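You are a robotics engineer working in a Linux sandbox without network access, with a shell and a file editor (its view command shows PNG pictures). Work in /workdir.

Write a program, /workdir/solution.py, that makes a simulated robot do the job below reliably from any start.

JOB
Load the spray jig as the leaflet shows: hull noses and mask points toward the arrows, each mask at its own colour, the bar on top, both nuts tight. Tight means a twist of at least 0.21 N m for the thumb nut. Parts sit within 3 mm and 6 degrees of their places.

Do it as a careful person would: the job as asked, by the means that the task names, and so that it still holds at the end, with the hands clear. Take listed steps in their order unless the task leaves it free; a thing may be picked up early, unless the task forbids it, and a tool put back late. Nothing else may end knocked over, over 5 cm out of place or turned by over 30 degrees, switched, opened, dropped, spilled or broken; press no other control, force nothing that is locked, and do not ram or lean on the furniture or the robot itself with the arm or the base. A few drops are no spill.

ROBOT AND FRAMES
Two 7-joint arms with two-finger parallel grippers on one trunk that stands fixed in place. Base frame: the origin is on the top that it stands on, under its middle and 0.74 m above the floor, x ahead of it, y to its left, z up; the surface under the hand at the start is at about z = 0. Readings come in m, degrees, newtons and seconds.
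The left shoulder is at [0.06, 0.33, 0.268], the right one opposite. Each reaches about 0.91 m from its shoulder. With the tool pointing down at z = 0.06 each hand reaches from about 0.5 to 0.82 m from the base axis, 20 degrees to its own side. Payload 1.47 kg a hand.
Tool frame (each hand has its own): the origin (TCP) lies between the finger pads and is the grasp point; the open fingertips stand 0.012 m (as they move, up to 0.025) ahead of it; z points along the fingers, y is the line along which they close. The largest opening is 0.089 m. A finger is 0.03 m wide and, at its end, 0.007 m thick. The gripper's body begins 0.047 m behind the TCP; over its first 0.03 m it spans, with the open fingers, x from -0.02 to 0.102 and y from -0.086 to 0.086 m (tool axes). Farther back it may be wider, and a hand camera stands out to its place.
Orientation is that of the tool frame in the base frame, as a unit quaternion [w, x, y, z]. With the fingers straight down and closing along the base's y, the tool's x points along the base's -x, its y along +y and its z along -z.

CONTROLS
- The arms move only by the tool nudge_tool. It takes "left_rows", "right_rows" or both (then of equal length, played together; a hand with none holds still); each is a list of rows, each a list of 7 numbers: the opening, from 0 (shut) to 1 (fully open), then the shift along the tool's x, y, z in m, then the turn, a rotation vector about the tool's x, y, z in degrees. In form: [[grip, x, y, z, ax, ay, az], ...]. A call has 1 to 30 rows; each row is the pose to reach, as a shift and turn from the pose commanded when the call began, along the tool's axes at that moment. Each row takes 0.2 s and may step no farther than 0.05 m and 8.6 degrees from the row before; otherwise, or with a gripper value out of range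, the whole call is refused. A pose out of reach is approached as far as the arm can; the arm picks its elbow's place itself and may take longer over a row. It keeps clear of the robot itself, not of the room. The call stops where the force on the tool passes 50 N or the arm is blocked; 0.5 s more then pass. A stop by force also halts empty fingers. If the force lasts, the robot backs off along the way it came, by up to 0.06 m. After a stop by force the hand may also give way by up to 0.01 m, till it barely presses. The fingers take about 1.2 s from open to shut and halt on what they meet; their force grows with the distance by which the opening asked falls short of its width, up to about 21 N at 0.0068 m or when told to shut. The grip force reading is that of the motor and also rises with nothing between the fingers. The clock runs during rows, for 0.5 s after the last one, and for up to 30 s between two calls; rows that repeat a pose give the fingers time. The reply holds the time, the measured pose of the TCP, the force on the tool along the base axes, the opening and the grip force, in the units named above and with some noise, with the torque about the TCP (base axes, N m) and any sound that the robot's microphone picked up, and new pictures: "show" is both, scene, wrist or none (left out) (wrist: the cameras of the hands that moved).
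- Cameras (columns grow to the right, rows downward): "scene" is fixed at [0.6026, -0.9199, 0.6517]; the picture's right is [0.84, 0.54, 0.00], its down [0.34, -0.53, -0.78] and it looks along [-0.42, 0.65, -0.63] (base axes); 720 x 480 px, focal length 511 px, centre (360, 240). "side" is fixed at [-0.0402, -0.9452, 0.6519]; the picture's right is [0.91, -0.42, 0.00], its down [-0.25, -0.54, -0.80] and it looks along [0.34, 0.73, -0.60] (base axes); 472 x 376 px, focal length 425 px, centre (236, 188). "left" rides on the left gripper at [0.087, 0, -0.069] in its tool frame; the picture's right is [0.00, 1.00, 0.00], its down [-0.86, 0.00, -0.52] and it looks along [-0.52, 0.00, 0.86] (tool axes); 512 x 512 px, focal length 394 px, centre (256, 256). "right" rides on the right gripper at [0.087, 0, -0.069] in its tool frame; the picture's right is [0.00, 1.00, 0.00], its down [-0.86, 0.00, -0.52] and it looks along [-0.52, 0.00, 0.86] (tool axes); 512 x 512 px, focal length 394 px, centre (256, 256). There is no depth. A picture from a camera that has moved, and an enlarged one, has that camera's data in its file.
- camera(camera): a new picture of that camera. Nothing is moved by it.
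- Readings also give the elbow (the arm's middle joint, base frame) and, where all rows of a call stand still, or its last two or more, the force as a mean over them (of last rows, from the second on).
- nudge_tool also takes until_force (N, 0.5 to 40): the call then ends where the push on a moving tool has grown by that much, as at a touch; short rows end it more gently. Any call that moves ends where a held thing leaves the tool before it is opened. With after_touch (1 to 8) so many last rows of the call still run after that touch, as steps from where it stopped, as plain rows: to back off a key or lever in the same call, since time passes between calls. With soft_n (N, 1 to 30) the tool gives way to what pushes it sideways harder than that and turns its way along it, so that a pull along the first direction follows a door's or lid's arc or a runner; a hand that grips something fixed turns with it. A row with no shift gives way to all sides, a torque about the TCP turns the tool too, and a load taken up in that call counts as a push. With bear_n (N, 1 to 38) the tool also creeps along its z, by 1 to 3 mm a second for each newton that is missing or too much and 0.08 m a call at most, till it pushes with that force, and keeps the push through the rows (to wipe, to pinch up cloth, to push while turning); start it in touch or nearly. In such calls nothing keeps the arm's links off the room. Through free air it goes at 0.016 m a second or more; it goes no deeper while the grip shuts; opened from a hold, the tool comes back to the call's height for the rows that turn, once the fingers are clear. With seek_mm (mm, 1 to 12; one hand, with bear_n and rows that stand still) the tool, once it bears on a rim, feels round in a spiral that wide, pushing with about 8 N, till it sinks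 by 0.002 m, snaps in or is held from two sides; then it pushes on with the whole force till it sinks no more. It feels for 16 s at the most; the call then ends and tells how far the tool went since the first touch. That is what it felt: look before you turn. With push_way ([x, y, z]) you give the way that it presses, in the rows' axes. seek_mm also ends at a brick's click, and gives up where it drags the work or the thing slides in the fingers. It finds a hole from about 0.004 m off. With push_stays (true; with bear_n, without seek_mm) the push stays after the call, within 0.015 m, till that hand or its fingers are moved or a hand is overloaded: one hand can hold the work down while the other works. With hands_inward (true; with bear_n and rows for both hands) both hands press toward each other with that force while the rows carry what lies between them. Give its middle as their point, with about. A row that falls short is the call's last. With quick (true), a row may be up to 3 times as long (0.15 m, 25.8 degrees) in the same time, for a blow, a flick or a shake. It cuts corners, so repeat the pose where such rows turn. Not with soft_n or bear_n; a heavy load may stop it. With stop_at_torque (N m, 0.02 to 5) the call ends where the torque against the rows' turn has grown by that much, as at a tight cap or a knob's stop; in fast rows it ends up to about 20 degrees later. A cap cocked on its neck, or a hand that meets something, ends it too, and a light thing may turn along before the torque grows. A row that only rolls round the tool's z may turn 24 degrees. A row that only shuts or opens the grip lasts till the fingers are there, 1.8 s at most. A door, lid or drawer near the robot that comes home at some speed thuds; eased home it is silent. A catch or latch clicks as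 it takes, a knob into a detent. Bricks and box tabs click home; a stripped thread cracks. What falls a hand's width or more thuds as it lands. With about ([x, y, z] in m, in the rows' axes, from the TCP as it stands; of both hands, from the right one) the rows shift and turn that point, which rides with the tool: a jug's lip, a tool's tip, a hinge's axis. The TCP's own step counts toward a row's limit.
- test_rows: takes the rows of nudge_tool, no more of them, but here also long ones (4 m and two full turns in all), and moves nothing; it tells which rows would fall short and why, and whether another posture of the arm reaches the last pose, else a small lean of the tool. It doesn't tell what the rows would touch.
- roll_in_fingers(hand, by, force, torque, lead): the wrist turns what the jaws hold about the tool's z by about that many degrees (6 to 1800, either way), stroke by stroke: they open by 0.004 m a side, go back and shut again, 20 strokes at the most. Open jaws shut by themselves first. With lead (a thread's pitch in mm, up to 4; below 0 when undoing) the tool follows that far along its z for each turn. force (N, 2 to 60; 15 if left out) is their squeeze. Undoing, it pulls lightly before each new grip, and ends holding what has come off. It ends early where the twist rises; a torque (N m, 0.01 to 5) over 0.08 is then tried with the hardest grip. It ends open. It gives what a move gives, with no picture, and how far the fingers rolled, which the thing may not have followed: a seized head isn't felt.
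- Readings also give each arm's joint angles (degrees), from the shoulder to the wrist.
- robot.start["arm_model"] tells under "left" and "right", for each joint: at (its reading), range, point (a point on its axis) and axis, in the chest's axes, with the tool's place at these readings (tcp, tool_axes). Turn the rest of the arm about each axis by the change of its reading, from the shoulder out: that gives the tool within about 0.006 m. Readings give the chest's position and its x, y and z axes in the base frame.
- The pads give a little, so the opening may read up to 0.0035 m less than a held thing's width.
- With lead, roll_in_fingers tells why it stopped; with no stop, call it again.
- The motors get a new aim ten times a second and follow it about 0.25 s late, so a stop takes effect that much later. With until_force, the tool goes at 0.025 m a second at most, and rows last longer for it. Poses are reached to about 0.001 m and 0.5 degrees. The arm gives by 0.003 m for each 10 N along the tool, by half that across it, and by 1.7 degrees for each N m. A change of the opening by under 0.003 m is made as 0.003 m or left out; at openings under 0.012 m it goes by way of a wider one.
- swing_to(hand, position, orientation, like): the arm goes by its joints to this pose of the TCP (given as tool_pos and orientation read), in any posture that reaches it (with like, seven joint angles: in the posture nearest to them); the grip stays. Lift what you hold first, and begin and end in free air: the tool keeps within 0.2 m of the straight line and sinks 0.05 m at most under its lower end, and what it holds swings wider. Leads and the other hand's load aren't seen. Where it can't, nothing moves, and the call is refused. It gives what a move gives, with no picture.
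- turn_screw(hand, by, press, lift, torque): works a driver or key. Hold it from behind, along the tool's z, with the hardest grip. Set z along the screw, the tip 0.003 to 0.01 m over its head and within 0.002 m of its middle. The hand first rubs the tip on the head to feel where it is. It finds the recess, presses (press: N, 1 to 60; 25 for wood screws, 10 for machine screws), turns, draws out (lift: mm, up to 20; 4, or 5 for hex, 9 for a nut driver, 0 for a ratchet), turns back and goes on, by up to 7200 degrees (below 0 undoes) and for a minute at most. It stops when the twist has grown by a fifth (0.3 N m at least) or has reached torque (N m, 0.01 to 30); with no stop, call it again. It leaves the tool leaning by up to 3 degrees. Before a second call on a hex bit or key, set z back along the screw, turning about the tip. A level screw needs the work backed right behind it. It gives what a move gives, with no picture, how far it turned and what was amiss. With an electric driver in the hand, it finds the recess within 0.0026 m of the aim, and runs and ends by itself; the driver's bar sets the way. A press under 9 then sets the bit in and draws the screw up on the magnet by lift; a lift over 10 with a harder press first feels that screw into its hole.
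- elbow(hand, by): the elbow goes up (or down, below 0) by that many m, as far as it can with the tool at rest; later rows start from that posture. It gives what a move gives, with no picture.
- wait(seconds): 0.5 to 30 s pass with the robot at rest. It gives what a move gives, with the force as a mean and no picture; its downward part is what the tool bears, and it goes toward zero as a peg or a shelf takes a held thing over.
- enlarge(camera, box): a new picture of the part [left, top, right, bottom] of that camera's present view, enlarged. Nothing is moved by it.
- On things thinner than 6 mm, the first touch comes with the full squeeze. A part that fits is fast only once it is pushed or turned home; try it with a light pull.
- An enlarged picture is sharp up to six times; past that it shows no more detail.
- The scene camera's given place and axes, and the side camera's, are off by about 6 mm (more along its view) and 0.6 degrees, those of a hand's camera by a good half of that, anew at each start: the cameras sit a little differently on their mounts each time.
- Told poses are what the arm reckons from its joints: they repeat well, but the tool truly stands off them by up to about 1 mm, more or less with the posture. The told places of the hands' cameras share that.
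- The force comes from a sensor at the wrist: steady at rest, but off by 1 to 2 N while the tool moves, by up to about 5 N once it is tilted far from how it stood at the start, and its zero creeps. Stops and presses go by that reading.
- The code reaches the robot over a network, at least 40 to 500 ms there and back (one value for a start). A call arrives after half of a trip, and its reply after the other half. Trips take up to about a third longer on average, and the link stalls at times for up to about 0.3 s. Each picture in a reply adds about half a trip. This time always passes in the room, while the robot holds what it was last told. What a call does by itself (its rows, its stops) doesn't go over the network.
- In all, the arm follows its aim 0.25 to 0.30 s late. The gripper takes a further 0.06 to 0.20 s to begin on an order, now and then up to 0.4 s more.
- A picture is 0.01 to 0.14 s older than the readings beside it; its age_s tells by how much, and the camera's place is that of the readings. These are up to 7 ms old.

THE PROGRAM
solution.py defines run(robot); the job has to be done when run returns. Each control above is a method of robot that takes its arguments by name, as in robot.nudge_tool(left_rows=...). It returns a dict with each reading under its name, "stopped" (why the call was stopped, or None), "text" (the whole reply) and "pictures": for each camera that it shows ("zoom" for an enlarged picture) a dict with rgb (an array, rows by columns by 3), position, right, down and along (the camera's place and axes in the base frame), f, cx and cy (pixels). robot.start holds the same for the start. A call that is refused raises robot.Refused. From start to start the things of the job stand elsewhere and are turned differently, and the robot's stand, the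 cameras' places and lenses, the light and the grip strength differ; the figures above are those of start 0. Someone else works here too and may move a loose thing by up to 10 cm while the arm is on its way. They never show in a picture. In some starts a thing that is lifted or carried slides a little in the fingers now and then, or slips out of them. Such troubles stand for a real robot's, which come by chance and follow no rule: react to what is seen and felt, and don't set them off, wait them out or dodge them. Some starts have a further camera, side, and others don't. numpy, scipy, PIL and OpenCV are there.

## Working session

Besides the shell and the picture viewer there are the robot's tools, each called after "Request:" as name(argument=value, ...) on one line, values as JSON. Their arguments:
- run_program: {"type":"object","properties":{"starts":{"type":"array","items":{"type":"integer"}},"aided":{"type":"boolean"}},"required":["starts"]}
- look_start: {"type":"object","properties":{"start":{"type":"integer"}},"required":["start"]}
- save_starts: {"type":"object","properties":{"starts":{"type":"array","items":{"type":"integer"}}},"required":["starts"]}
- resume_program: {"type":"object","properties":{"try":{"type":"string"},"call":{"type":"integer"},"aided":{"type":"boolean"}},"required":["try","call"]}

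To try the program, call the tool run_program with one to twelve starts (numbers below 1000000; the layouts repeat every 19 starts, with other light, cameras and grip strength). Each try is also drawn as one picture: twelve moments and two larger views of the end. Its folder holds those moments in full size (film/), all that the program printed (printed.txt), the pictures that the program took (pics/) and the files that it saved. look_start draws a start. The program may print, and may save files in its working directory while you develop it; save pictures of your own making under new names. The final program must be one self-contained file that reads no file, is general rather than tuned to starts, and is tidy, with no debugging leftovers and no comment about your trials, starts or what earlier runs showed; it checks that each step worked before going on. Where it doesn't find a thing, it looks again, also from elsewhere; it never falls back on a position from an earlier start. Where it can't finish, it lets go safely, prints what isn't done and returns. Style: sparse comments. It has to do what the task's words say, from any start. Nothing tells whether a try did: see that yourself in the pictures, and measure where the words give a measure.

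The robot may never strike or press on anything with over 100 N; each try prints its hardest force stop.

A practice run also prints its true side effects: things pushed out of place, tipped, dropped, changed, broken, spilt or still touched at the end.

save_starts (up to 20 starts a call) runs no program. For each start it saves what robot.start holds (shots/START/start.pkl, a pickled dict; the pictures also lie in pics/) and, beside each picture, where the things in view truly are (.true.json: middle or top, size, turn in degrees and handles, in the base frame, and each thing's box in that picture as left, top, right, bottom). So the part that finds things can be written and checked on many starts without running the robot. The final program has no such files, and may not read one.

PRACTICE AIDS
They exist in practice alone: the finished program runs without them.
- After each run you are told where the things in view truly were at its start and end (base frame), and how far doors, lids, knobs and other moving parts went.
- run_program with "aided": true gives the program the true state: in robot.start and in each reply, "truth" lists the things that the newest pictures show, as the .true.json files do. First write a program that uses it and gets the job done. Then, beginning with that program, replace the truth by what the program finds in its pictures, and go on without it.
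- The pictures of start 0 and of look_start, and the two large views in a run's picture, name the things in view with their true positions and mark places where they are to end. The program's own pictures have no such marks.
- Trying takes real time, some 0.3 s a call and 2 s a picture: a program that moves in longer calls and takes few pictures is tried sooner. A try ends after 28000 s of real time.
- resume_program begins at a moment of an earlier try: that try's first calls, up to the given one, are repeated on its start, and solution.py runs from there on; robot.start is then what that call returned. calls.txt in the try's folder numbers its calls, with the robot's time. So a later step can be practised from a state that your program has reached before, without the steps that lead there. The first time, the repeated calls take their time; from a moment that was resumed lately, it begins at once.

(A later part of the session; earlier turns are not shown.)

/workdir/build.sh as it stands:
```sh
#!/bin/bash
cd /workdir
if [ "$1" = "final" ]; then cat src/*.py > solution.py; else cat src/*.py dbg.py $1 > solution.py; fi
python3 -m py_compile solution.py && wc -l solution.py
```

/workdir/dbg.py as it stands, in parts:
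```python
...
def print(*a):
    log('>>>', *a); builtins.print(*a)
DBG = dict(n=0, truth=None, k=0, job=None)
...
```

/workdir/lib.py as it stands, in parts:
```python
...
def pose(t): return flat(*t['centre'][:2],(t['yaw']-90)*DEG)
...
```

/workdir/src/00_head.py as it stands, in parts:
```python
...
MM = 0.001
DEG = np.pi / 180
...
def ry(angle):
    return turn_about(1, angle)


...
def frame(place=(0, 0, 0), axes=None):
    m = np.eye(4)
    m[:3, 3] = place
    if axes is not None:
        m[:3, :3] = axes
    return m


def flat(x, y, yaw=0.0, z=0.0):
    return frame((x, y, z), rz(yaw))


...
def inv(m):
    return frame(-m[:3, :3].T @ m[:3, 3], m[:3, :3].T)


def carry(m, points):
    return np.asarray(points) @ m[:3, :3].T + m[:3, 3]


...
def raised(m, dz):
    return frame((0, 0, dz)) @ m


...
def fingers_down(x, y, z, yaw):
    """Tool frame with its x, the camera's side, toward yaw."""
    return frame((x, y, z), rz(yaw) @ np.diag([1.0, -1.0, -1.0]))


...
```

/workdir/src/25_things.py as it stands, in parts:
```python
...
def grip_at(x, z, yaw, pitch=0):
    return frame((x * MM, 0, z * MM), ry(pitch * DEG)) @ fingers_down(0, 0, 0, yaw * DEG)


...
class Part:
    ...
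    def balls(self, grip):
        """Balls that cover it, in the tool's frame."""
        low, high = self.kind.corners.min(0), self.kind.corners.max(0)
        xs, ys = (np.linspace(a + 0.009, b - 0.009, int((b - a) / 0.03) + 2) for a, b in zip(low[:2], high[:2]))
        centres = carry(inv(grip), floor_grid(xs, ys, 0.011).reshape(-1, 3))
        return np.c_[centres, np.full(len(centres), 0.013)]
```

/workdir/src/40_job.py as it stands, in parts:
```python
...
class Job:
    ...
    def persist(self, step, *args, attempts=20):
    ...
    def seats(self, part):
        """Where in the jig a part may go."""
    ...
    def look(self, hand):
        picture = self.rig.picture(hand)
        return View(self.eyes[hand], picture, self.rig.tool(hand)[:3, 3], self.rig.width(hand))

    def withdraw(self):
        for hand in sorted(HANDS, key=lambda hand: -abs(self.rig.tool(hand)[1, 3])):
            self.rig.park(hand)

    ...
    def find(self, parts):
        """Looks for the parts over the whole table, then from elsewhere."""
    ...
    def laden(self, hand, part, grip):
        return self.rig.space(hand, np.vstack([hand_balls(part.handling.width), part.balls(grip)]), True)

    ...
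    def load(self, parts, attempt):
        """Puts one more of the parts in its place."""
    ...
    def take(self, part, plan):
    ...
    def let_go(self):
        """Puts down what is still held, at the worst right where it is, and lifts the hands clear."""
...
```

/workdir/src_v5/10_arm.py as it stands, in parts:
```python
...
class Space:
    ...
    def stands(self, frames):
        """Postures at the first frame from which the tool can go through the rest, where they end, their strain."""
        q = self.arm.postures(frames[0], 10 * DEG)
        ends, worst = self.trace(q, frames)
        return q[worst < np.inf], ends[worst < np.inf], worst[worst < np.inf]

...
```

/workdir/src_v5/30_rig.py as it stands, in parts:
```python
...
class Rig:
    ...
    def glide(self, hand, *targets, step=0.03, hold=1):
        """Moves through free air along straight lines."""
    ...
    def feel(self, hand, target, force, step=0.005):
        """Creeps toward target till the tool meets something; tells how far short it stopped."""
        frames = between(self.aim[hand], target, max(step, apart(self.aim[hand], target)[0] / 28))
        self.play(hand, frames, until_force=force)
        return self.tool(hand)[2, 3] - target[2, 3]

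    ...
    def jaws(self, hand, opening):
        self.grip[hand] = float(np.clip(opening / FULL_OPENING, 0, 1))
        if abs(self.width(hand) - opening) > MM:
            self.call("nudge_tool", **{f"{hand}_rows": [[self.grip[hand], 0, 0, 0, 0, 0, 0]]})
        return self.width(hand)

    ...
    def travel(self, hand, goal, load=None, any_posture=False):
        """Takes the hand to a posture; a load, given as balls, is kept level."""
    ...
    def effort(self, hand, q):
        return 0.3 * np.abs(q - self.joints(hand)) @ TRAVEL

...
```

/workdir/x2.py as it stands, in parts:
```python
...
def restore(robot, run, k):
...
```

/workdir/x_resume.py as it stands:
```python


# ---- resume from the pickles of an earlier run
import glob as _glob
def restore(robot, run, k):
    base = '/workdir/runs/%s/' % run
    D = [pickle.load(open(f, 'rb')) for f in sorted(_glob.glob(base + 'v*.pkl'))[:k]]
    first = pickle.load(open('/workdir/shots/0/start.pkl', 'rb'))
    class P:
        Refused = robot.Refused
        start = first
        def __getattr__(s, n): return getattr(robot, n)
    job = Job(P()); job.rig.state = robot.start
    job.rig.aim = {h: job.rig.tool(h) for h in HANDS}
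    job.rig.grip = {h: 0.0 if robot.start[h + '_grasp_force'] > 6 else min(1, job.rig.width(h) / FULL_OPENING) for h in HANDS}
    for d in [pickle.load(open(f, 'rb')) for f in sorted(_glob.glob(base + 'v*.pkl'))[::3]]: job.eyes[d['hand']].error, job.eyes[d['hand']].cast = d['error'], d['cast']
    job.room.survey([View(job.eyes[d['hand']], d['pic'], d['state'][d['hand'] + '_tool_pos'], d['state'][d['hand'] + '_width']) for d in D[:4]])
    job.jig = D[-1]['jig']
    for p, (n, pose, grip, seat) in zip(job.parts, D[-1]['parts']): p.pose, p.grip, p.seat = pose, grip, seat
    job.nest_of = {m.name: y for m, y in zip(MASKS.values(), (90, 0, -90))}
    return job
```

View /workdir/v/a.png

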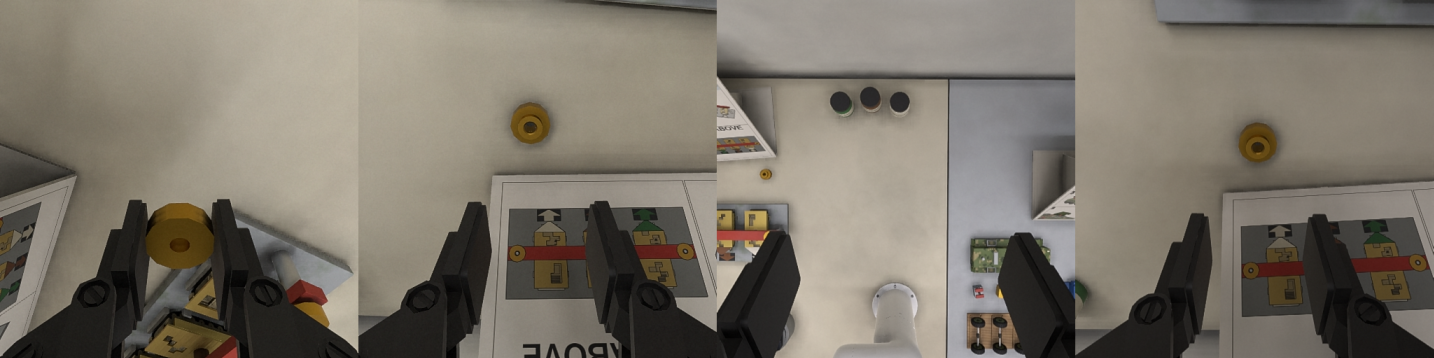

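```bash
cd /workdir; cat > x_foot.py <<'E'
def lean_at_foot(job, part, y, tilt, z):
    """experiment: let a part go against the leaflet's foot"""
    rig = job.rig
    far = [job.room.leaflet @ flat(-0.05, y, yaw * DEG) for yaw in range(0, 360, 90)]
    for _ in range(4):
        try:
            if part.pose is None: job.find([part])
            plan = job.plan(part, far); job.take(part, plan); break
        except Trouble as t: print('setup', t); job.let_go()
    hand = plan.hand
    tool = job.room.leaflet @ fingers_down(-0.05, y, 0.135, np.pi)
    q, _, s = job.laden(hand, part, part.grip).stands([tool, raised(tool, -0.07)])
    rig.travel(hand, q[(s + rig.effort(hand, q)).argmin()], part.balls(part.grip))
    at = lambda x: job.room.leaflet @ frame((x, y, z), ry(-tilt * DEG)) @ grip_at(0, 29.5, 180)
    rig.glide(hand, at(-0.035))
    rig.feel(hand, at(0.0), 1.5, 0.001)
    rig.jaws(hand, 0.044); job.held = None
    rig.glide(hand, raised(rig.tool(hand), 0.02), job.room.leaflet @ fingers_down(-0.04, y, 0.135, np.pi))
    job.look(hand)
    print('lies', [(carry(inv(job.room.leaflet), t['centre']) / MM, t['tilt']) for t in DBG['truth'] if 'nut' in t['name'] and t['centre'][2] < .05])
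    part.pose = None; job.tried = []
E
cat > x1.py <<'E'
def run(robot):
    job = restore(robot, '053_start205', 63)
    job.tight = [n for n in job.nuts if n.seat is not None]
    nut, = [n for n in job.nuts if n.seat is None]
    nut.pose = None
    for y, tilt, z in ((-0.17, 22, 0.006), (-0.06, 8, 0.003)):
        lean_at_foot(job, nut, y, tilt, z)
        for attempt in range(6):
            try:
                job.find([nut]) if nut.pose is None else None
                if nut.pose is not None and not nut.fallen and job.plan(nut, [job.jig @ s for s in job.seats(nut)]):
                    print('can be taken', carry(inv(job.room.leaflet), nut.pose[:3, 3]) / MM); break
                job.load(job.nuts, attempt)
            except Trouble as t:
                print(t); job.let_go()
E
cat x_resume.py x_flip.py x_foot.py x1.py > x2.py; ./build.sh x2.py
```

```text
2066 solution.py
```

Request:
resume_program(try="053_start205", call=321, aided=true)

```text
start 205: the program ran to its end; ended at 974 s after 92 calls; force stops 0; side effects: none; picture: runs/056_start205/film.png
truly, at the start (base frame, m): spray jig middle [0.262, 0.13, 0.041], turned -90.0 degrees; plain sand casting middle [0.207, 0.358, 0.011], turned 102.0 degrees; green spray mask middle [0.251, -0.334, 0.015], turned 144.0 degrees; plain sand casting middle [0.259, 0.457, 0.011], turned -61.0 degrees; brown spray mask middle [0.439, -0.177, 0.015], turned -13.0 degrees; plain sand casting middle [0.213, 0.589, 0.011], turned 61.0 degrees; white spray mask middle [0.077, -0.195, 0.015], turned 109.0 degrees; clamp bar middle [0.392, 0.136, 0.006], turned -84.0 degrees; thumb nut middle [0.364, 0.383, 0.008], turned 68.0 degrees; thumb nut middle [0.412, -0.074, 0.008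], turned -103.0 degrees; spray jig leaflet middle [0.55, 0.214, 0.133], turned -86.0 degrees; green paint jar middle [0.606, -0.19, 0.036], turned -102.0 degrees; brown paint jar middle [0.618, -0.265, 0.036], turned -88.0 degrees; white paint jar middle [0.606, -0.34, 0.036], turned -74.0 degrees
truly, at the end (base frame, m): spray jig middle [0.262, 0.13, 0.041], turned -90.0 degrees; plain sand casting middle [0.271, 0.131, 0.025], turned -90.0 degrees; green spray mask middle [0.268, 0.219, 0.042], turned -90.0 degrees; plain sand casting middle [0.271, 0.22, 0.025], turned -90.0 degrees; brown spray mask middle [0.268, 0.13, 0.042], turned -90.0 degrees; plain sand casting middle [0.271, 0.04, 0.025], turned -90.0 degrees; white spray mask middle [0.267, 0.039, 0.042], turned -90.0 degrees; clamp bar middle [0.267, 0.13, 0.063], turned -90.0 degrees; thumb nut middle [0.267, -0.018, 0.076], turned -48.0 degrees; thumb nut middle [0.404, 0.131, 0.008], turned -156.0 degrees; spray jig leaflet middle [0.553, 0.215, 0.133], turned -85.0 degrees; green paint jar middle [0.606, -0.19, 0.036], turned -102.0 degrees
lies [(array([  -8.2, -169.5,   10. ]), 19)]
the nut lies otherwise than planned for
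the nut had to be slid clear
can be taken [ -51.2 -178.     4.8]
setup the nut lies otherwise than planned for
lies [(array([-10.8, -60.9,   8. ]), 0)]
the nut had to be slid clear
can be taken [-55.2 -68.9  -0. ]
```

```bash
cd /workdir; cut -c1-200 runs/056_start205/log.txt | sed -n 8,60p
```

```text
   #27 t=829 nudge_tool: stopped in row 26 (left hand): touch
   #27 feel -> -0.3 mm (0.0s)
>>> lies [(array([  -8.2, -169.5,   10. ]), 19)]
#30 t=833 find  
#40 t=853 plan nut 
#40 t=853 load  
#40 t=853 plan nut 
#40 t=853 relay nut 
#40 t=853 plan nut 
#40 t=853 drag nut 
      v013 see_loose nut 0.89/17 moved [1.7 1.9 4.8] [  4.8 -13.6  -0.6] err [0.8 0.5 8.8] [ -1.1 -14.8 -47.4]
>>> the nut lies otherwise than planned for
#45 t=866 plan nut 
#45 t=866 load  
#45 t=866 plan nut 
#45 t=866 relay nut 
#45 t=866 plan nut 
#45 t=866 drag nut 
      v014 see_loose nut 0.93/15 moved [ 0.9 -1.1 -0.2] [-3.9 -3.8 -0.1] err [ 0.7 -1.   8.8] [ -6.3 -16.8 -47.9]
   #50 t=879 nudge_tool: stopped in row 6 (right hand): touch
   #50 feel -> 4.5 mm (0.0s)
>>> the nut had to be slid clear
#52 t=884 plan nut 
   #52 plan -> right 5.7 grip [ 0.   0.  27.1] yaw 120 goal 2 (2.4s)
>>> can be taken [ -51.2 -178.     4.8]
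#52 t=884 plan nut 
   #52 plan -> right 5.4 grip [ 0.   0.  27.1] yaw 120 goal 0 (2.5s)
#52 t=884 take nut 
      v015 see_loose nut 1.00/8 moved [-1.   1.3 -4.7] [-1.1 17.4 -0.4] err [0.5 0.3 0. ] [  0.    0.  -49.7]
>>> setup the nut lies otherwise than planned for
#55 t=895 plan nut 
   #55 plan -> right 3.9 grip [ 0.   0.  27.1] yaw 120 goal 0 (2.2s)
#55 t=895 take nut 
      v016 see_loose nut 1.00/8 moved [-0.3 -0.1 -0. ] [-0. -0.  0.] err [0.2 0.4 0. ] [  0.    0.  -49.7]
   #61 feel -> -0.2 mm (0.0s)
      v018 see_held nut 0.98/1 moved [-0.1 -0.2  0.4] [0.3 0.2 0. ] err [0.2 1.4 0.5] [  0.6   0.4 -48.7]
   #70 t=926 nudge_tool: stopped in row 23 (right hand): touch
   #70 feel -> -0.5 mm (0.0s)
>>> lies [(array([-10.8, -60.9,   8. ]), 0)]
#73 t=930 find  
#83 t=950 plan nut 
#83 t=950 load  
#83 t=950 plan nut 
#83 t=950 relay nut 
#83 t=950 plan nut 
#83 t=950 drag nut 
      v024 see_loose nut 0.94/8 moved [0.9 1.3 0. ] [0. 0. 0.] err [ 0.4 -0.   0. ] [   0.    0. -114.]
   #90 t=968 nudge_tool: stopped in row 6 (right hand): touch
   #90 feel -> 5.8 mm (0.0s)
>>> the nut had to be slid clear
#92 t=974 plan nut 
   #92 plan -> right 3.4 grip [ 0.   0.  27.1] yaw 180 goal 2 (1.9s)
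>>> can be taken [-55.2 -68.9  -0. ]
```

```bash
cd /workdir; for r in runs/04[3-8]_*; do echo "== $r: $(wc -l < $r/calls.txt) calls; $(head -1 $r/calls.txt)"; awk '/^def run\(robot\)/{n++} {if(n>=1) buf[n]=buf[n] $0 "\n"} END{printf "%s", buf[n]}' $r/solution.py | cut -c1-220 | head -16; cat $r/printed.txt | cut -c1-100 | head -14; done
```

```text
== runs/043_start99: 97 calls; 1 2.5 s swing_to
def run(robot):
    job = restore(robot, '042_start99', 31); rig = job.rig
    rig.park('right'); rig.jaws('left', .062)
    P = flat(.311, .426, 71 * DEG)
    looks(job, 'left', P[:2, 3], 'side')
    rig.jaws('left', 0)
    g = [P @ flat(0, -.031, 0, .04) @ grip_at(0, 25, y) for y in (0, 180)]
    rig.reach('left', [raised(x, .08) for x in g]); a = min(g, key=lambda x: apart(x, rig.tool('left'))[1])
    rig.glide('left', a); log(rig.play('left', between(a, frame(P[:3, 1] * .05) @ a, .004), until_force=12)); rig.rise('left')
    rig.jaws('left', .062); looks(job, 'left', carry(P, (0, .036, 0)), 'back')
    lay(job, job.masks['white'], (.42, -.2), 115, .09)
    job.overview()
Traceback (most recent call last):
  File "solution.py", line 1915, in run
    lay(job, job.masks['white'], (.42, -.2), 115, .09)
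    ~~~^^^^^^^^^^^^^^^^^^^^^^^^^^^^^^^^^^^^^^^^^^^^^^^
  File "solution.py", line 1901, in lay
    rig.travel(hand, best[1]); rig.glide(hand, best[2]); rig.jaws(hand, .07); job.held = None
                     ~~~~^^^
IndexError: tuple index out of range
== runs/044_start99: 167 calls; 1 2.5 s swing_to
def run(robot):
    job = restore(robot, '042_start99', 31)
    for p in job.hulls:
        if p.seat is None: p.pose = None
    job.let_go()
    try:
        while any(p.seat is None for p in job.hulls): job.persist(job.load, job.hulls, attempts=8)
    except Trouble as t: print(t)
    job.withdraw()
load: the hull on its side lies otherwise than planned for
load: the hull on its side has shifted in the fingers
load: the hull on its side lies otherwise than planned for
load: the hull on its side lies otherwise than planned for
load: the hull on its side lies otherwise than planned for
load: the hull on its side lies otherwise than planned for
load: the hull on its side lies otherwise than planned for
load: the hull on its side lies otherwise than planned for
load failed 8 times
== runs/045_start99: 257 calls; 1 2.5 s swing_to
def run(robot):
    job = restore(robot, '042_start99', 31)
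    for p in job.hulls:
        if p.seat is None: p.pose = None
    job.let_go()
    try:
        while any(p.seat is None for p in job.hulls): job.persist(job.load, job.hulls, attempts=8)
    except Trouble as t: print(t)
    job.withdraw()
load: the hull on its side lies otherwise than planned for
load: the hull had to be turned over
load: stopped in row 6 (left hand): the held thing left the tool; the commanded pose is now the meas
load: the hull has been moved
load: stopped in row 5 (right hand): the held thing left the tool; the commanded pose is now the mea
== runs/046_start101: 78 calls; 1 2.4 s swing_to
def run(robot):
    job = restore(robot, '042_start101', 15)
    flip(job, job.hulls[0], HULL_LIES[2], by_ends(20, 33), by_ends(20, 30))
    flip(job, job.bar, BAR_LIES[1], by_ends(22, 26.5), by_ends(22, 33))
    flip(job, job.nuts[0], NUT_LIES[1], NUT_LIES[1].catches[::2], [grip_at(0, 35.7, y) for y in range(0, 360, 30)])
    under = Kind('upturned mask', MASKS['green'].spots, MASKS['green'].edges, grid((-58, 58), (-29, 29), 0, 28), .05)
    for c in ('green', 'white'):
        flip(job, job.masks[c], wrong_lie(under, [], 57.2, (0, 0, 28.3), 180, []), [grip_at(0, 39.3, y) for y in (0, 180)], [grip_at(-10, 39, y) for y in (0, 180)])
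    job.overview()
Traceback (most recent call last):
  File "solution.py", line 2012, in run
    flip(job, job.hulls[0], HULL_LIES[2], by_ends(20, 33), by_ends(20, 30))
    ~~~~^^^^^^^^^^^^^^^^^^^^^^^^^^^^^^^^^^^^^^^^^^^^^^^^^^^^^^^^^^^^^^^^^^^
  File "solution.py", line 2007, in flip
    hand = HANDS[bool(at[1] < 0)]; job.rig.park(other_hand(hand)); looks(job, hand, at, part.kind.na
                                                                   ^^^^^
NameError: name 'looks' is not defined. Did you mean: 'look'?
== runs/047_start101: 284 calls; 1 2.4 s swing_to
def run(robot):
    job = restore(robot, '042_start101', 15)
    flip(job, job.hulls[0], HULL_LIES[2], by_ends(20, 33), by_ends(20, 30))
    flip(job, job.bar, BAR_LIES[1], by_ends(22, 26.5), by_ends(22, 33))
    flip(job, job.nuts[0], NUT_LIES[1], NUT_LIES[1].catches[::2], [grip_at(0, 35.7, y) for y in range(0, 360, 30)])
    under = Kind('upturned mask', MASKS['green'].spots, MASKS['green'].edges, grid((-58, 58), (-29, 29), 0, 28), .05)
    for c in ('green', 'white'):
        flip(job, job.masks[c], wrong_lie(under, [], 57.2, (0, 0, 28.3), 180, []), [grip_at(0, 39.3, y) for y in (0, 180)], [grip_at(-10, 39, y) for y in (0, 180)])
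    job.overview()
flip the green mask has been moved
flip the green mask has been moved
== runs/048_start101: 840 calls; 1 2.4 s swing_to
def run(robot):
    job = restore(robot, '042_start101', 15)
    for p in job.parts: p.pose = None
    try:
        for parts in (job.hulls, list(job.masks.values()), [job.bar]):
            for _ in parts: job.persist(job.load, parts, attempts=8)
        for _ in job.nuts: job.persist(job.fasten, attempts=8)
    except Trouble as t: print(t)
    job.let_go(); job.withdraw()
load: the upturned hull lies otherwise than planned for
load: the upturned hull lies otherwise than planned for
load: the hull had to be turned over
load: the hull lies otherwise than planned for
load: the upturned green mask lies otherwise than planned for
load: the green mask had to be turned over
load: the white mask lies otherwise than planned for
load: the upturned white mask lies otherwise than planned for
load: the white mask had to be turned over
load: the bar on its edge lies otherwise than planned for
load: the bar on its edge lies otherwise than planned for
load: the bar had to be turned over
load: the bar lies otherwise than planned for
fasten: the upturned nut lies otherwise than planned for
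```

```bash
cd /workdir; ls; cat build.sh; wc -l src/*.py; cat x1.py; cat x_resume.py; cat x_flip.py
```

```text
__pycache__
base.py
build.sh
caps.py
dbg.py
dev.py
devfit.py
e1.py
e2.py
e3.py
e4.py
e5.py
e6.py
e7.py
e8.py
ed.py
explore_base.py
final_v1.py
geo.py
kin.py
lay.py
lg.sh
lib.py
main.py
main_mech.py
mont.py
moved.py
o0.txt
o1.txt
pics
runs
shots
solution.py
src
src_v1
src_v2
src_v3
src_v4
src_v5
start0
summ.py
sup.py
t1.py
t10.py
t11.py
t12.py
t13.py
t14.py
t15.py
t16.py
t17.py
t18.py
t19.py
t2.py
t20.py
t21.py
t22.py
t23.py
t24.py
t25.py
t26.py
t27.py
t28.py
t29.py
t3.py
t30.py
t31.py
t32.py
t33.py
t34.py
t35.py
t36.py
t37.py
t38.py
t39.py
t4.py
t40.py
t41.py
t42.py
t43.py
t44.py
t45.py
t46.py
t47.py
t48.py
t49.py
t5.py
t50.py
t51.py
t52.py
t53.py
t54.py
t55.py
t56.py
t6.py
t60.py
t61.py
t62.py
t7.py
t8.py
t9.py
t_kin.py
tight.py
v
vw.py
x1.py
x2.py
x_flip.py
x_foot.py
x_probe.py
x_resume.py
x_touch.py
x_undo.py
#!/bin/bash
cd /workdir
if [ "$1" = "final" ]; then cat src/*.py > solution.py; else cat src/*.py dbg.py $1 > solution.py; fi
python3 -m py_compile solution.py && wc -l solution.py
  104 src/00_head.py
  279 src/10_arm.py
  271 src/20_vision.py
  304 src/25_things.py
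   51 src/28_room.py
  180 src/30_rig.py
  701 src/40_job.py
 1890 total
def run(robot):
    job = restore(robot, '053_start205', 63)
    job.tight = [n for n in job.nuts if n.seat is not None]
    nut, = [n for n in job.nuts if n.seat is None]
    nut.pose = None
    for y, tilt, z in ((-0.17, 22, 0.006), (-0.06, 8, 0.003)):
        lean_at_foot(job, nut, y, tilt, z)
        for attempt in range(6):
            try:
                job.find([nut]) if nut.pose is None else None
                if nut.pose is not None and not nut.fallen and job.plan(nut, [job.jig @ s for s in job.seats(nut)]):
                    print('can be taken', carry(inv(job.room.leaflet), nut.pose[:3, 3]) / MM); break
                job.load(job.nuts, attempt)
            except Trouble as t:
                print(t); job.let_go()


# ---- resume from the pickles of an earlier run
import glob as _glob
def restore(robot, run, k):
    base = '/workdir/runs/%s/' % run
    D = [pickle.load(open(f, 'rb')) for f in sorted(_glob.glob(base + 'v*.pkl'))[:k]]
    first = pickle.load(open('/workdir/shots/0/start.pkl', 'rb'))
    class P:
        Refused = robot.Refused
        start = first
        def __getattr__(s, n): return getattr(robot, n)
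    job = Job(P()); job.rig.state = robot.start
    job.rig.aim = {h: job.rig.tool(h) for h in HANDS}
    job.rig.grip = {h: 0.0 if robot.start[h + '_grasp_force'] > 6 else min(1, job.rig.width(h) / FULL_OPENING) for h in HANDS}
    for d in [pickle.load(open(f, 'rb')) for f in sorted(_glob.glob(base + 'v*.pkl'))[::3]]: job.eyes[d['hand']].error, job.eyes[d['hand']].cast = d['error'], d['cast']
    job.room.survey([View(job.eyes[d['hand']], d['pic'], d['state'][d['hand'] + '_tool_pos'], d['state'][d['hand'] + '_width']) for d in D[:4]])
    job.jig = D[-1]['jig']
    for p, (n, pose, grip, seat) in zip(job.parts, D[-1]['parts']): p.pose, p.grip, p.seat = pose, grip, seat
    job.nest_of = {m.name: y for m, y in zip(MASKS.values(), (90, 0, -90))}
    return job
def flip(job, part, wrong, grips, catches):
    """experiment: put a part down the wrong way by the hand-over in reverse"""
    lies = part.lies; h = lies[0].handling
    fake = Lie(lies[0].kind, Handling([(0, g) for g in grips], h.width, h.opening, h.release), inv(wrong.upright), catches)
    part.lies, part.lie = (wrong, fake), fake
    sl = Job.see_loose
    def only(self, view, p):
        keep = p.lies; p.lies = (p.lie,)
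        try: sl(self, view, p)
        finally: p.lies = keep
    Job.see_loose = only
    for _ in range(3):
        try:
            if job.turn_over(part): break
        except Trouble as t: print('flip', t)
    job.let_go(); Job.see_loose = sl
    at = part.pose[:2, 3]
    job.rig.jaws('left', .05); job.rig.jaws('right', .05)
    hand = HANDS[bool(at[1] < 0)]; job.rig.park(other_hand(hand)); looks(job, hand, at, part.kind.name)
    part.lies, part.lie = lies, lies[0]
    return at
def looks(job, hand, at, tag):
    for yaw, z in ((0, .14), (90, .14), (200, .11)):
        try: job.rig.reach(hand, [fingers_down(at[0], at[1], z, (yaw + d) * DEG) for d in (0, 20, -20, 40, -40)])
        except Trouble as t: log(t); continue
        job.look(hand); log(tag, DBG['k'], [(t['name'][-6:], t['centre'], t['yaw'], t['tilt'], t['foot_top_z']) for t in DBG['truth'] if np.hypot(t['centre'][0] - at[0], t['centre'][1] - at[1]) < .06])
```

```bash
cd /workdir; cat > x1.py <<'EOF'
def run(robot):
    job = restore(robot, '042_start101', 15)
    for p in job.parts: p.pose = None
    try:
        for parts in (job.hulls, list(job.masks.values()), [job.bar]):
            for _ in parts: job.persist(job.load, parts, attempts=8)
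        for _ in job.nuts: job.persist(job.fasten, attempts=8)
    except Trouble as t: print(t)
    job.let_go(); job.withdraw()
EOF
cat x_resume.py x_flip.py x1.py > x2.py; ./build.sh x2.py; cat src/00_head.py src/10_arm.py
```

```text
2039 solution.py
"""Loads the spray jig: three hulls, three masks, the clamp bar and two thumb nuts."""
from copy import copy
from dataclasses import dataclass
from itertools import chain, product

import cv2
import numpy as np
from scipy.optimize import least_squares
from scipy.spatial.transform import Rotation

MM = 0.001
DEG = np.pi / 180
HANDS = ("left", "right")


class Trouble(Exception):
    """A step did not work; the caller may try it again another way."""


class Halt(Trouble):
    """The robot stopped a move by itself."""


# ---------------------------------------------------------------- frames

def turn_about(axis, angle):
    c, s = np.cos(angle), np.sin(angle)
    i, j = (axis + 1) % 3, (axis + 2) % 3
    m = np.zeros(np.shape(angle) + (3, 3))
    m[..., axis, axis] = 1
    m[..., i, i], m[..., i, j], m[..., j, i], m[..., j, j] = c, -s, s, c
    return m


def ry(angle):
    return turn_about(1, angle)


def rz(angle):
    return turn_about(2, angle)


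def frame(place=(0, 0, 0), axes=None):
    m = np.eye(4)
    m[:3, 3] = place
    if axes is not None:
        m[:3, :3] = axes
    return m


def flat(x, y, yaw=0.0, z=0.0):
    return frame((x, y, z), rz(yaw))


def small(six):
    return frame(six[:3], Rotation.from_rotvec(six[3:]).as_matrix())


def six_of(m):
    return np.r_[m[:3, 3], Rotation.from_matrix(m[:3, :3]).as_rotvec()]


def inv(m):
    return frame(-m[:3, :3].T @ m[:3, 3], m[:3, :3].T)


def carry(m, points):
    return np.asarray(points) @ m[:3, :3].T + m[:3, 3]


def carry_balls(m, balls):
    return np.c_[carry(m, balls[:, :3]), balls[:, 3]]


def raised(m, dz):
    return frame((0, 0, dz)) @ m


def yaw_of(m):
    return np.arctan2(m[1, 0], m[0, 0])


def tilt_of(m):
    return np.arccos(np.clip(m[2, 2], -1, 1))


def unit(v):
    return v / np.maximum(np.linalg.norm(v, axis=-1, keepdims=True), 1e-12)


def apart(a, b):
    """Distance and angle between two frames."""
    d = six_of(inv(a) @ b)
    return np.linalg.norm(d[:3]), np.linalg.norm(d[3:])


def fingers_down(x, y, z, yaw):
    """Tool frame with its x, the camera's side, toward yaw."""
    return frame((x, y, z), rz(yaw) @ np.diag([1.0, -1.0, -1.0]))


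def other_hand(hand):
    return HANDS[hand == "left"]

# ---------------------------------------------------------------- the arms' shape and reach

FULL_OPENING = 0.0888
FINGERS = slice(8, None)

# Outline of the left arm in mm, link by link, as radius and polyline; the right arm mirrors it.
LINKS = (
    (50, ((0, 0, 0), (0, -95, 0), (0, -85, 100), (0, 0, 172))),
    (49, ((0, 0, 172), (0, -20, 232), (52, -20, 293))),
    (48, ((0, -20, 0), (0, 85, 0), (-70, 85, 40), (-77, 80, 115), (-77, 0, 130), (-77, 0, 170))),
    (39, ((0, 0, -170), (0, 65, -70), (0, 70, 0))),
    (43, ((0, 60, 0), (0, -15, 0), (-76, 0, 0), (-76, 0, 105))),
)


def beads(radius, line, spacing):
    line = np.array(line, float)
    out = [line[:1]]
    for a, b in zip(line, line[1:]):
        out.append(np.linspace(a, b, int(np.ceil(np.linalg.norm(b - a) / spacing)) + 1)[1:])
    out = np.vstack(out)
    return np.c_[out, np.full(len(out), radius)] * MM


def tip_reach(opening):
    """How far the fingertips stand ahead of the TCP."""
    return np.sqrt(0.055 ** 2 - max(0.0, opening / 2 - 0.009) ** 2) - 0.030


def hand_balls(opening):
    w, tip = opening / 2 / MM, tip_reach(opening) / MM
    parts = [beads(27, ((0, -26, -72), (0, 26, -72)), 30), beads(31, ((0, -20, -110), (0, 20, -110)), 40),
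             beads(20, ((-32, 0, -88),), 1), beads(19, ((85, 0, -72),), 1), beads(10, ((58, 0, -90),), 1)]
    for s in (-1, 1):
        parts.append(beads(8, ((0, s * (w + 14), tip - 44), (0, s * (47 + 0.73 * w), 1.95 * tip - 92)), 10))
        parts += [beads(7, ((x, s * (w + 3), tip - 7), (x, s * (w + 6), tip - 37)), 15) for x in (-9, 9)]
    return np.vstack(parts)


class Arm:
    """Kinematics of one arm, for many postures at a time."""

    def __init__(self, start, hand):
        model = start["arm_model"][hand]
        chest = frame(start["chest position"])
        moved, points, axes = np.eye(4), [], []
        for at, point, axis in zip(model["at"], np.array(model["point"]), np.array(model["axis"])):
            points.append(carry(chest @ moved, point))
            axes.append(moved[:3, :3] @ axis)
            back = Rotation.from_rotvec(-unit(axis) * at * DEG).as_matrix()
            moved = moved @ frame(point - back @ point, back)
        tcp = carry(chest @ moved, model["tcp"])
        self.sign = np.sign(np.sum(axes, axis=1))
        self.rest = np.round(moved[:3, :3] @ np.array(model["tool_axes"]).T)
        self.sense = self.sign[6] * self.rest[2, 2]
        self.shoulder = points[1]
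        self.upper, self.fore, self.hand = (
            v * (1, 0, 1) for v in (points[3] - points[1], points[5] - points[3], tcp - points[5]))
        self.low, self.high = np.array(model["range"]).T * DEG
        side = np.sign(self.shoulder[1])
        self.links = [beads(r, line, 45) * (1, side, 1, 1) for r, line in LINKS]
        self.column = beads(50, ((0, 0, 25), (0, 0, 230)), 35) + np.r_[self.shoulder[:2], 0, 0]

    def chain(self, q):
        """Origins and axes of the five links and of the tool."""
        t = np.atleast_2d(q) * self.sign
        m2 = rz(t[:, 0]) @ ry(t[:, 1])
        m3 = m2 @ rz(t[:, 2])
        m4 = m3 @ ry(t[:, 3])
        m5 = m4 @ rz(t[:, 4])
        m6 = m5 @ ry(t[:, 5])
        shoulder = np.broadcast_to(self.shoulder, (len(t), 3))
        elbow = shoulder + m3 @ self.upper
        wrist = elbow + m4 @ self.fore
        return ((shoulder, shoulder, elbow, wrist, wrist, wrist + m6 @ self.hand),
                (m2, m3, m4, m5, m6, m6 @ rz(t[:, 6]) @ self.rest))

    def tool(self, q):
        places, axes = self.chain(q)
        return frame(places[-1][0], axes[-1][0])

    def balls(self, q, hand):
        """Balls that cover each link and the hand."""
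        return [np.concatenate([p[:, None] + b[:, :3] @ m.transpose(0, 2, 1),
                                np.broadcast_to(b[:, 3:], (len(p), len(b), 1))], axis=2)
                for p, m, b in zip(*self.chain(q), self.links + [hand])]

    def jacobian(self, q):
        (s, _, e, w, _, p), (m2, m3, m4, m5, m6, tool) = self.chain(q)
        up = np.broadcast_to((0.0, 0.0, 1.0), s.shape)
        axes = np.stack([up, m2[..., 1], m3[..., 2], m4[..., 1], m5[..., 2], m6[..., 1], m6[..., 2]], 1)
        axes = axes * self.sign[:, None]
        levers = p[:, None] - np.stack([s, s, s, e, w, w, p], 1)
        return np.concatenate([np.cross(axes, levers), 0.3 * axes], 2).transpose(0, 2, 1), p, tool

    def follow(self, q, target, steps=8):
        """Postures reached by the least joint motion to a tool frame, and whether they got there."""
        q = np.array(np.atleast_2d(q))
        for left in [*range(steps, 0, -1), 1, 1]:
            j, p, tool = self.jacobian(q)
            spin = Rotation.from_matrix(target[:3, :3] @ tool.transpose(0, 2, 1)).as_rotvec()
            miss = np.c_[target[:3, 3] - p, 0.3 * spin]
            pull = np.linalg.solve(j @ j.transpose(0, 2, 1) + 1e-5 * np.eye(6), miss[..., None] / left)
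            q += np.clip((j.transpose(0, 2, 1) @ pull)[..., 0], -0.4, 0.4)
        return q, np.linalg.norm(miss, axis=1) < MM

    def upright(self, q, height):
        """The nearest postures that hold the fingers straight down, at height or above it."""
        q = np.array(np.atleast_2d(q))
        for _ in range(6):
            j, p, tool = self.jacobian(q)
            j, miss = j[:, 2:5], np.c_[np.maximum(0, height - p[:, 2]), -0.3 * tool[:, 1, 2], 0.3 * tool[:, 0, 2]]
            pull = np.linalg.solve(j @ j.transpose(0, 2, 1) + 1e-4 * np.eye(3), miss[..., None])
            q += np.clip((j.transpose(0, 2, 1) @ pull)[..., 0], -0.4, 0.4)
        return q

    def ease(self, q):
        """How far postures are from losing a direction of motion."""
        return np.linalg.svd(self.jacobian(q)[0], compute_uv=False)[:, -1]

    def play(self, q):
        return np.minimum(q - self.low, self.high - q).min(-1)

    def postures(self, target, step=5 * DEG):
        """All postures that reach a tool frame, sampled over the last joint."""
        t7 = np.arange(self.low[6], self.high[6], step)
        m6 = target[:3, :3] @ self.rest.T @ rz(-t7)
        span = target[:3, 3] - m6 @ self.hand - self.shoulder
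        u, v = np.linalg.norm(self.upper), np.linalg.norm(self.fore)
        cos = ((span ** 2).sum(1) - u * u - v * v) / (2 * u * v)
        t7, m6, span, cos = (a[np.abs(cos) < 1] for a in (t7, m6, span, cos))
        t4 = np.arccos(cos) + np.arctan2(*self.upper[::2]) - np.arctan2(*self.fore[::2])
        inner, span = unit(self.upper + ry(t4) @ self.fore), unit(span)
        y = np.broadcast_to((0.0, 1.0, 0.0), inner.shape)
        own = np.stack([inner, y, np.cross(inner, y)], 1)
        e1 = unit(np.cross((1e-4, 0, 1), span))
        e2 = np.cross(span, e1)
        fore = (own @ ry(t4))[..., 2]
        k0, k1, k2 = ((m6[..., 1] * e).sum(1) for e in (span, e1, e2))
        cos = -fore[:, 0] * k0 / (fore[:, 2] * np.hypot(k1, k2) + 1e-12)
        found = []
        for way in (-1, 1):
            swivel = (np.arctan2(-k1, k2) + way * np.arccos(np.clip(cos, -1, 1)))[:, None]
            across = np.cos(swivel) * e1 + np.sin(swivel) * e2
            m3 = np.stack([span, across, np.cross(span, across)], 2) @ own
            m = (m3 @ ry(t4)).transpose(0, 2, 1) @ m6
            t5, t6 = np.arctan2(-m[:, 0, 1], m[:, 1, 1]), np.arctan2(-m[:, 2, 0], m[:, 2, 2])
            for s in (-1, 1):
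                t = np.c_[np.arctan2(s * m3[:, 1, 2], s * m3[:, 0, 2]), s * np.arccos(np.clip(m3[:, 2, 2], -1, 1)),
                          np.arctan2(s * m3[:, 2, 1], -s * m3[:, 2, 0]), t4, t5, t6, t7]
                found.append(t[np.abs(cos) < 1] * self.sign)
        q = np.vstack(found)
        return q[self.play(q) > 0]


# ---------------------------------------------------------------- free space and paths

TRUNK = np.vstack([beads(45, ((-50, 0, 100), (-90, 0, 850)), 60), beads(55, ((0, 0, 15),), 1),
                   beads(30, ((-110, 0, 80), (45, 0, 80)), 30)])


def ball_gap(a, b):
    p, q = a[..., :3], np.swapaxes(b[..., :3], -1, -2)
    square = (p * p).sum(-1)[..., None] + (q * q).sum(-2)[..., None, :] - 2 * p @ q
    return (np.sqrt(np.maximum(square, 0)) - a[..., :, None, 3] - b[..., None, :, 3]).min((-1, -2))


def box_gap(balls, boxes):
    gap = np.full(len(balls), np.inf)
    for place, half in boxes:
        out = np.abs(carry(inv(place), balls[..., :3])) - half
        d = np.linalg.norm(np.maximum(out, 0), axis=-1) + np.minimum(out.max(-1), 0)
        gap = np.minimum(gap, (d - balls[..., 3]).min(1))
    return gap


def crowding(gap, least=0.0):
    """The cost of passing something closely."""
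    return np.where(gap > least, 200 * np.maximum(0, 0.012 - gap), np.inf)


class Space:
    """What one arm must keep clear of: tall boxes in the room, the rest of the robot, and itself."""

    def __init__(self, arm, boxes, others, columns, hand):
        self.arm, self.boxes, self.others, self.columns, self.hand = arm, boxes, others, columns, hand

    def gaps(self, q, floor=-1.0):
        """Spare clearance of the hand in the room, of the arm, and beyond what the robot keeps from itself."""
        q = np.atleast_2d(q)
        if len(q) > 128 or not len(q):
            return np.hstack([np.zeros((3, 0))] + [self.gaps(q[i:i + 128], floor) for i in range(0, len(q), 128)])
        root, upper, elbow, fore, wrist, hand = self.arm.balls(q, self.hand)
        links = np.concatenate([root, upper, elbow, fore, wrist], 1)
        outer = np.concatenate([fore, wrist, hand], 1)
        arm = [box_gap(links, self.boxes) - 0.012, 0.5 * (self.arm.play(q) - 3 * DEG),
               (links[..., 2] - links[..., 3]).min(1) - 0.1, (hand[..., 2] - hand[..., 3]).min(1) - floor,
               ball_gap(elbow, self.arm.column), ball_gap(outer, root),
               ball_gap(hand, np.concatenate([upper, elbow], 1)), ball_gap(hand[:, 5:], fore) + 0.005]
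        body = [ball_gap(links, self.others) - 0.012, ball_gap(hand, self.others) - 0.012,
                ball_gap(outer, self.columns) - 0.028]
        return np.array([box_gap(hand, self.boxes), np.min(arm, axis=0), np.min(body, axis=0)])

    def slack(self, q, floor):
        return (self.gaps(q, floor) - ((0.006,), (0,), (0,))).min(0)

    def strain(self, q):
        """How undesirable postures are; infinite where they collide."""
        hand, arm, body = self.gaps(q)
        cost = crowding(hand) + 120 * np.maximum(0, 0.035 - arm) + 1.5 * crowding(body + 0.012) + crowding(body, -1)
        cost += 40 * np.maximum(0, 0.09 - self.arm.ease(q)) + 3 * np.maximum(0, 25 * DEG - self.arm.play(q))
        return np.where(arm > 0, cost + 0.25 * (q[:, [0, 2, 4]] ** 2).sum(1), np.inf)

    def trace(self, q, frames):
        """Where postures end up after the tool has gone through frames, and their worst strain on the way."""
        q, worst = np.array(np.atleast_2d(q)), np.zeros(len(np.atleast_2d(q)))
        for target in frames:
            alive = np.flatnonzero(worst < np.inf)
            if not len(alive):
                break
            q[alive], there = self.arm.follow(q[alive], target, 1)
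            worst[alive] = np.where(there, np.maximum(worst[alive], self.strain(q[alive])), np.inf)
        return q, worst

    def stands(self, frames):
        """Postures at the first frame from which the tool can go through the rest, where they end, their strain."""
        q = self.arm.postures(frames[0], 10 * DEG)
        ends, worst = self.trace(q, frames)
        return q[worst < np.inf], ends[worst < np.inf], worst[worst < np.inf]

    def route(self, start, goal, floor, rng, lean=np.pi, tries=300, direct=True):
        """A chain of postures from start to goal whose straight joint moves are free, or None."""
        need = min(0.006, self.slack([start, goal], floor).min() - 0.002)
        ends = [self.arm.tool(q) for q in (start, goal)]
        top = max(end[2, 3] for end in ends)
        lean = min(np.pi, max(lean, *(np.pi - tilt_of(end) + 2 * DEG for end in ends)))

        def free(a, b):
            q = np.linspace(a, b, int(np.abs(b - a).max() / (2.5 * DEG)) + 2)
            return ((self.arm.chain(q)[1][-1][:, 2, 2] <= -np.cos(lean)).all()
                    and all((self.slack(part, floor) > need).all() for part in (q[::5], q)))

        def shortened(path):
            i = 0
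            while direct and i < len(path) - 2:
                j = next(j for j in range(len(path) - 1, i, -1) if j == i + 1 or free(path[i], path[j]))
                path, i = path[:i + 1] + path[j:], i + 1
            return path

        if direct and free(start, goal):
            return [start, goal]
        for lift in (0.01, 0.08, 0.2) if direct else ():
            inner = self.arm.upright(np.linspace(start, goal, 9)[1:-1], top + lift)
            path = [start, *inner, goal]
            if self.slack(inner, floor).min() > need and all(free(a, b) for a, b in zip(path, path[1:])):
                return shortened(path)
        trees = [[(start, None)], [(goal, None)]]
        for n in range(tries):
            aim = start + rng.uniform() * (goal - start) + rng.normal(size=7) * rng.uniform(0.1, 0.9)
            aim = np.clip(aim, self.arm.low, self.arm.high)
            grown = []
            for tree in trees[::1 - 2 * (n % 2)]:
                near = min(tree, key=lambda node: np.linalg.norm(node[0] - aim))
                if not grown:
                    aim = near[0] + (aim - near[0]) * min(1, 0.7 / (np.linalg.norm(aim - near[0]) + 1e-9))
                    aim = self.arm.upright(aim, top)[0] if lean < np.pi else aim
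                if not free(near[0], aim):
                    break
                tree.append((aim, near))
                grown.append(tree)
            if len(grown) == 2:
                halves = [[], []]
                for half, tree in zip(halves, trees):
                    node = tree[-1]
                    while node:
                        half.append(node[0])
                        node = node[1]
                return shortened(halves[0][::-1] + halves[1][1:])
        return None
```

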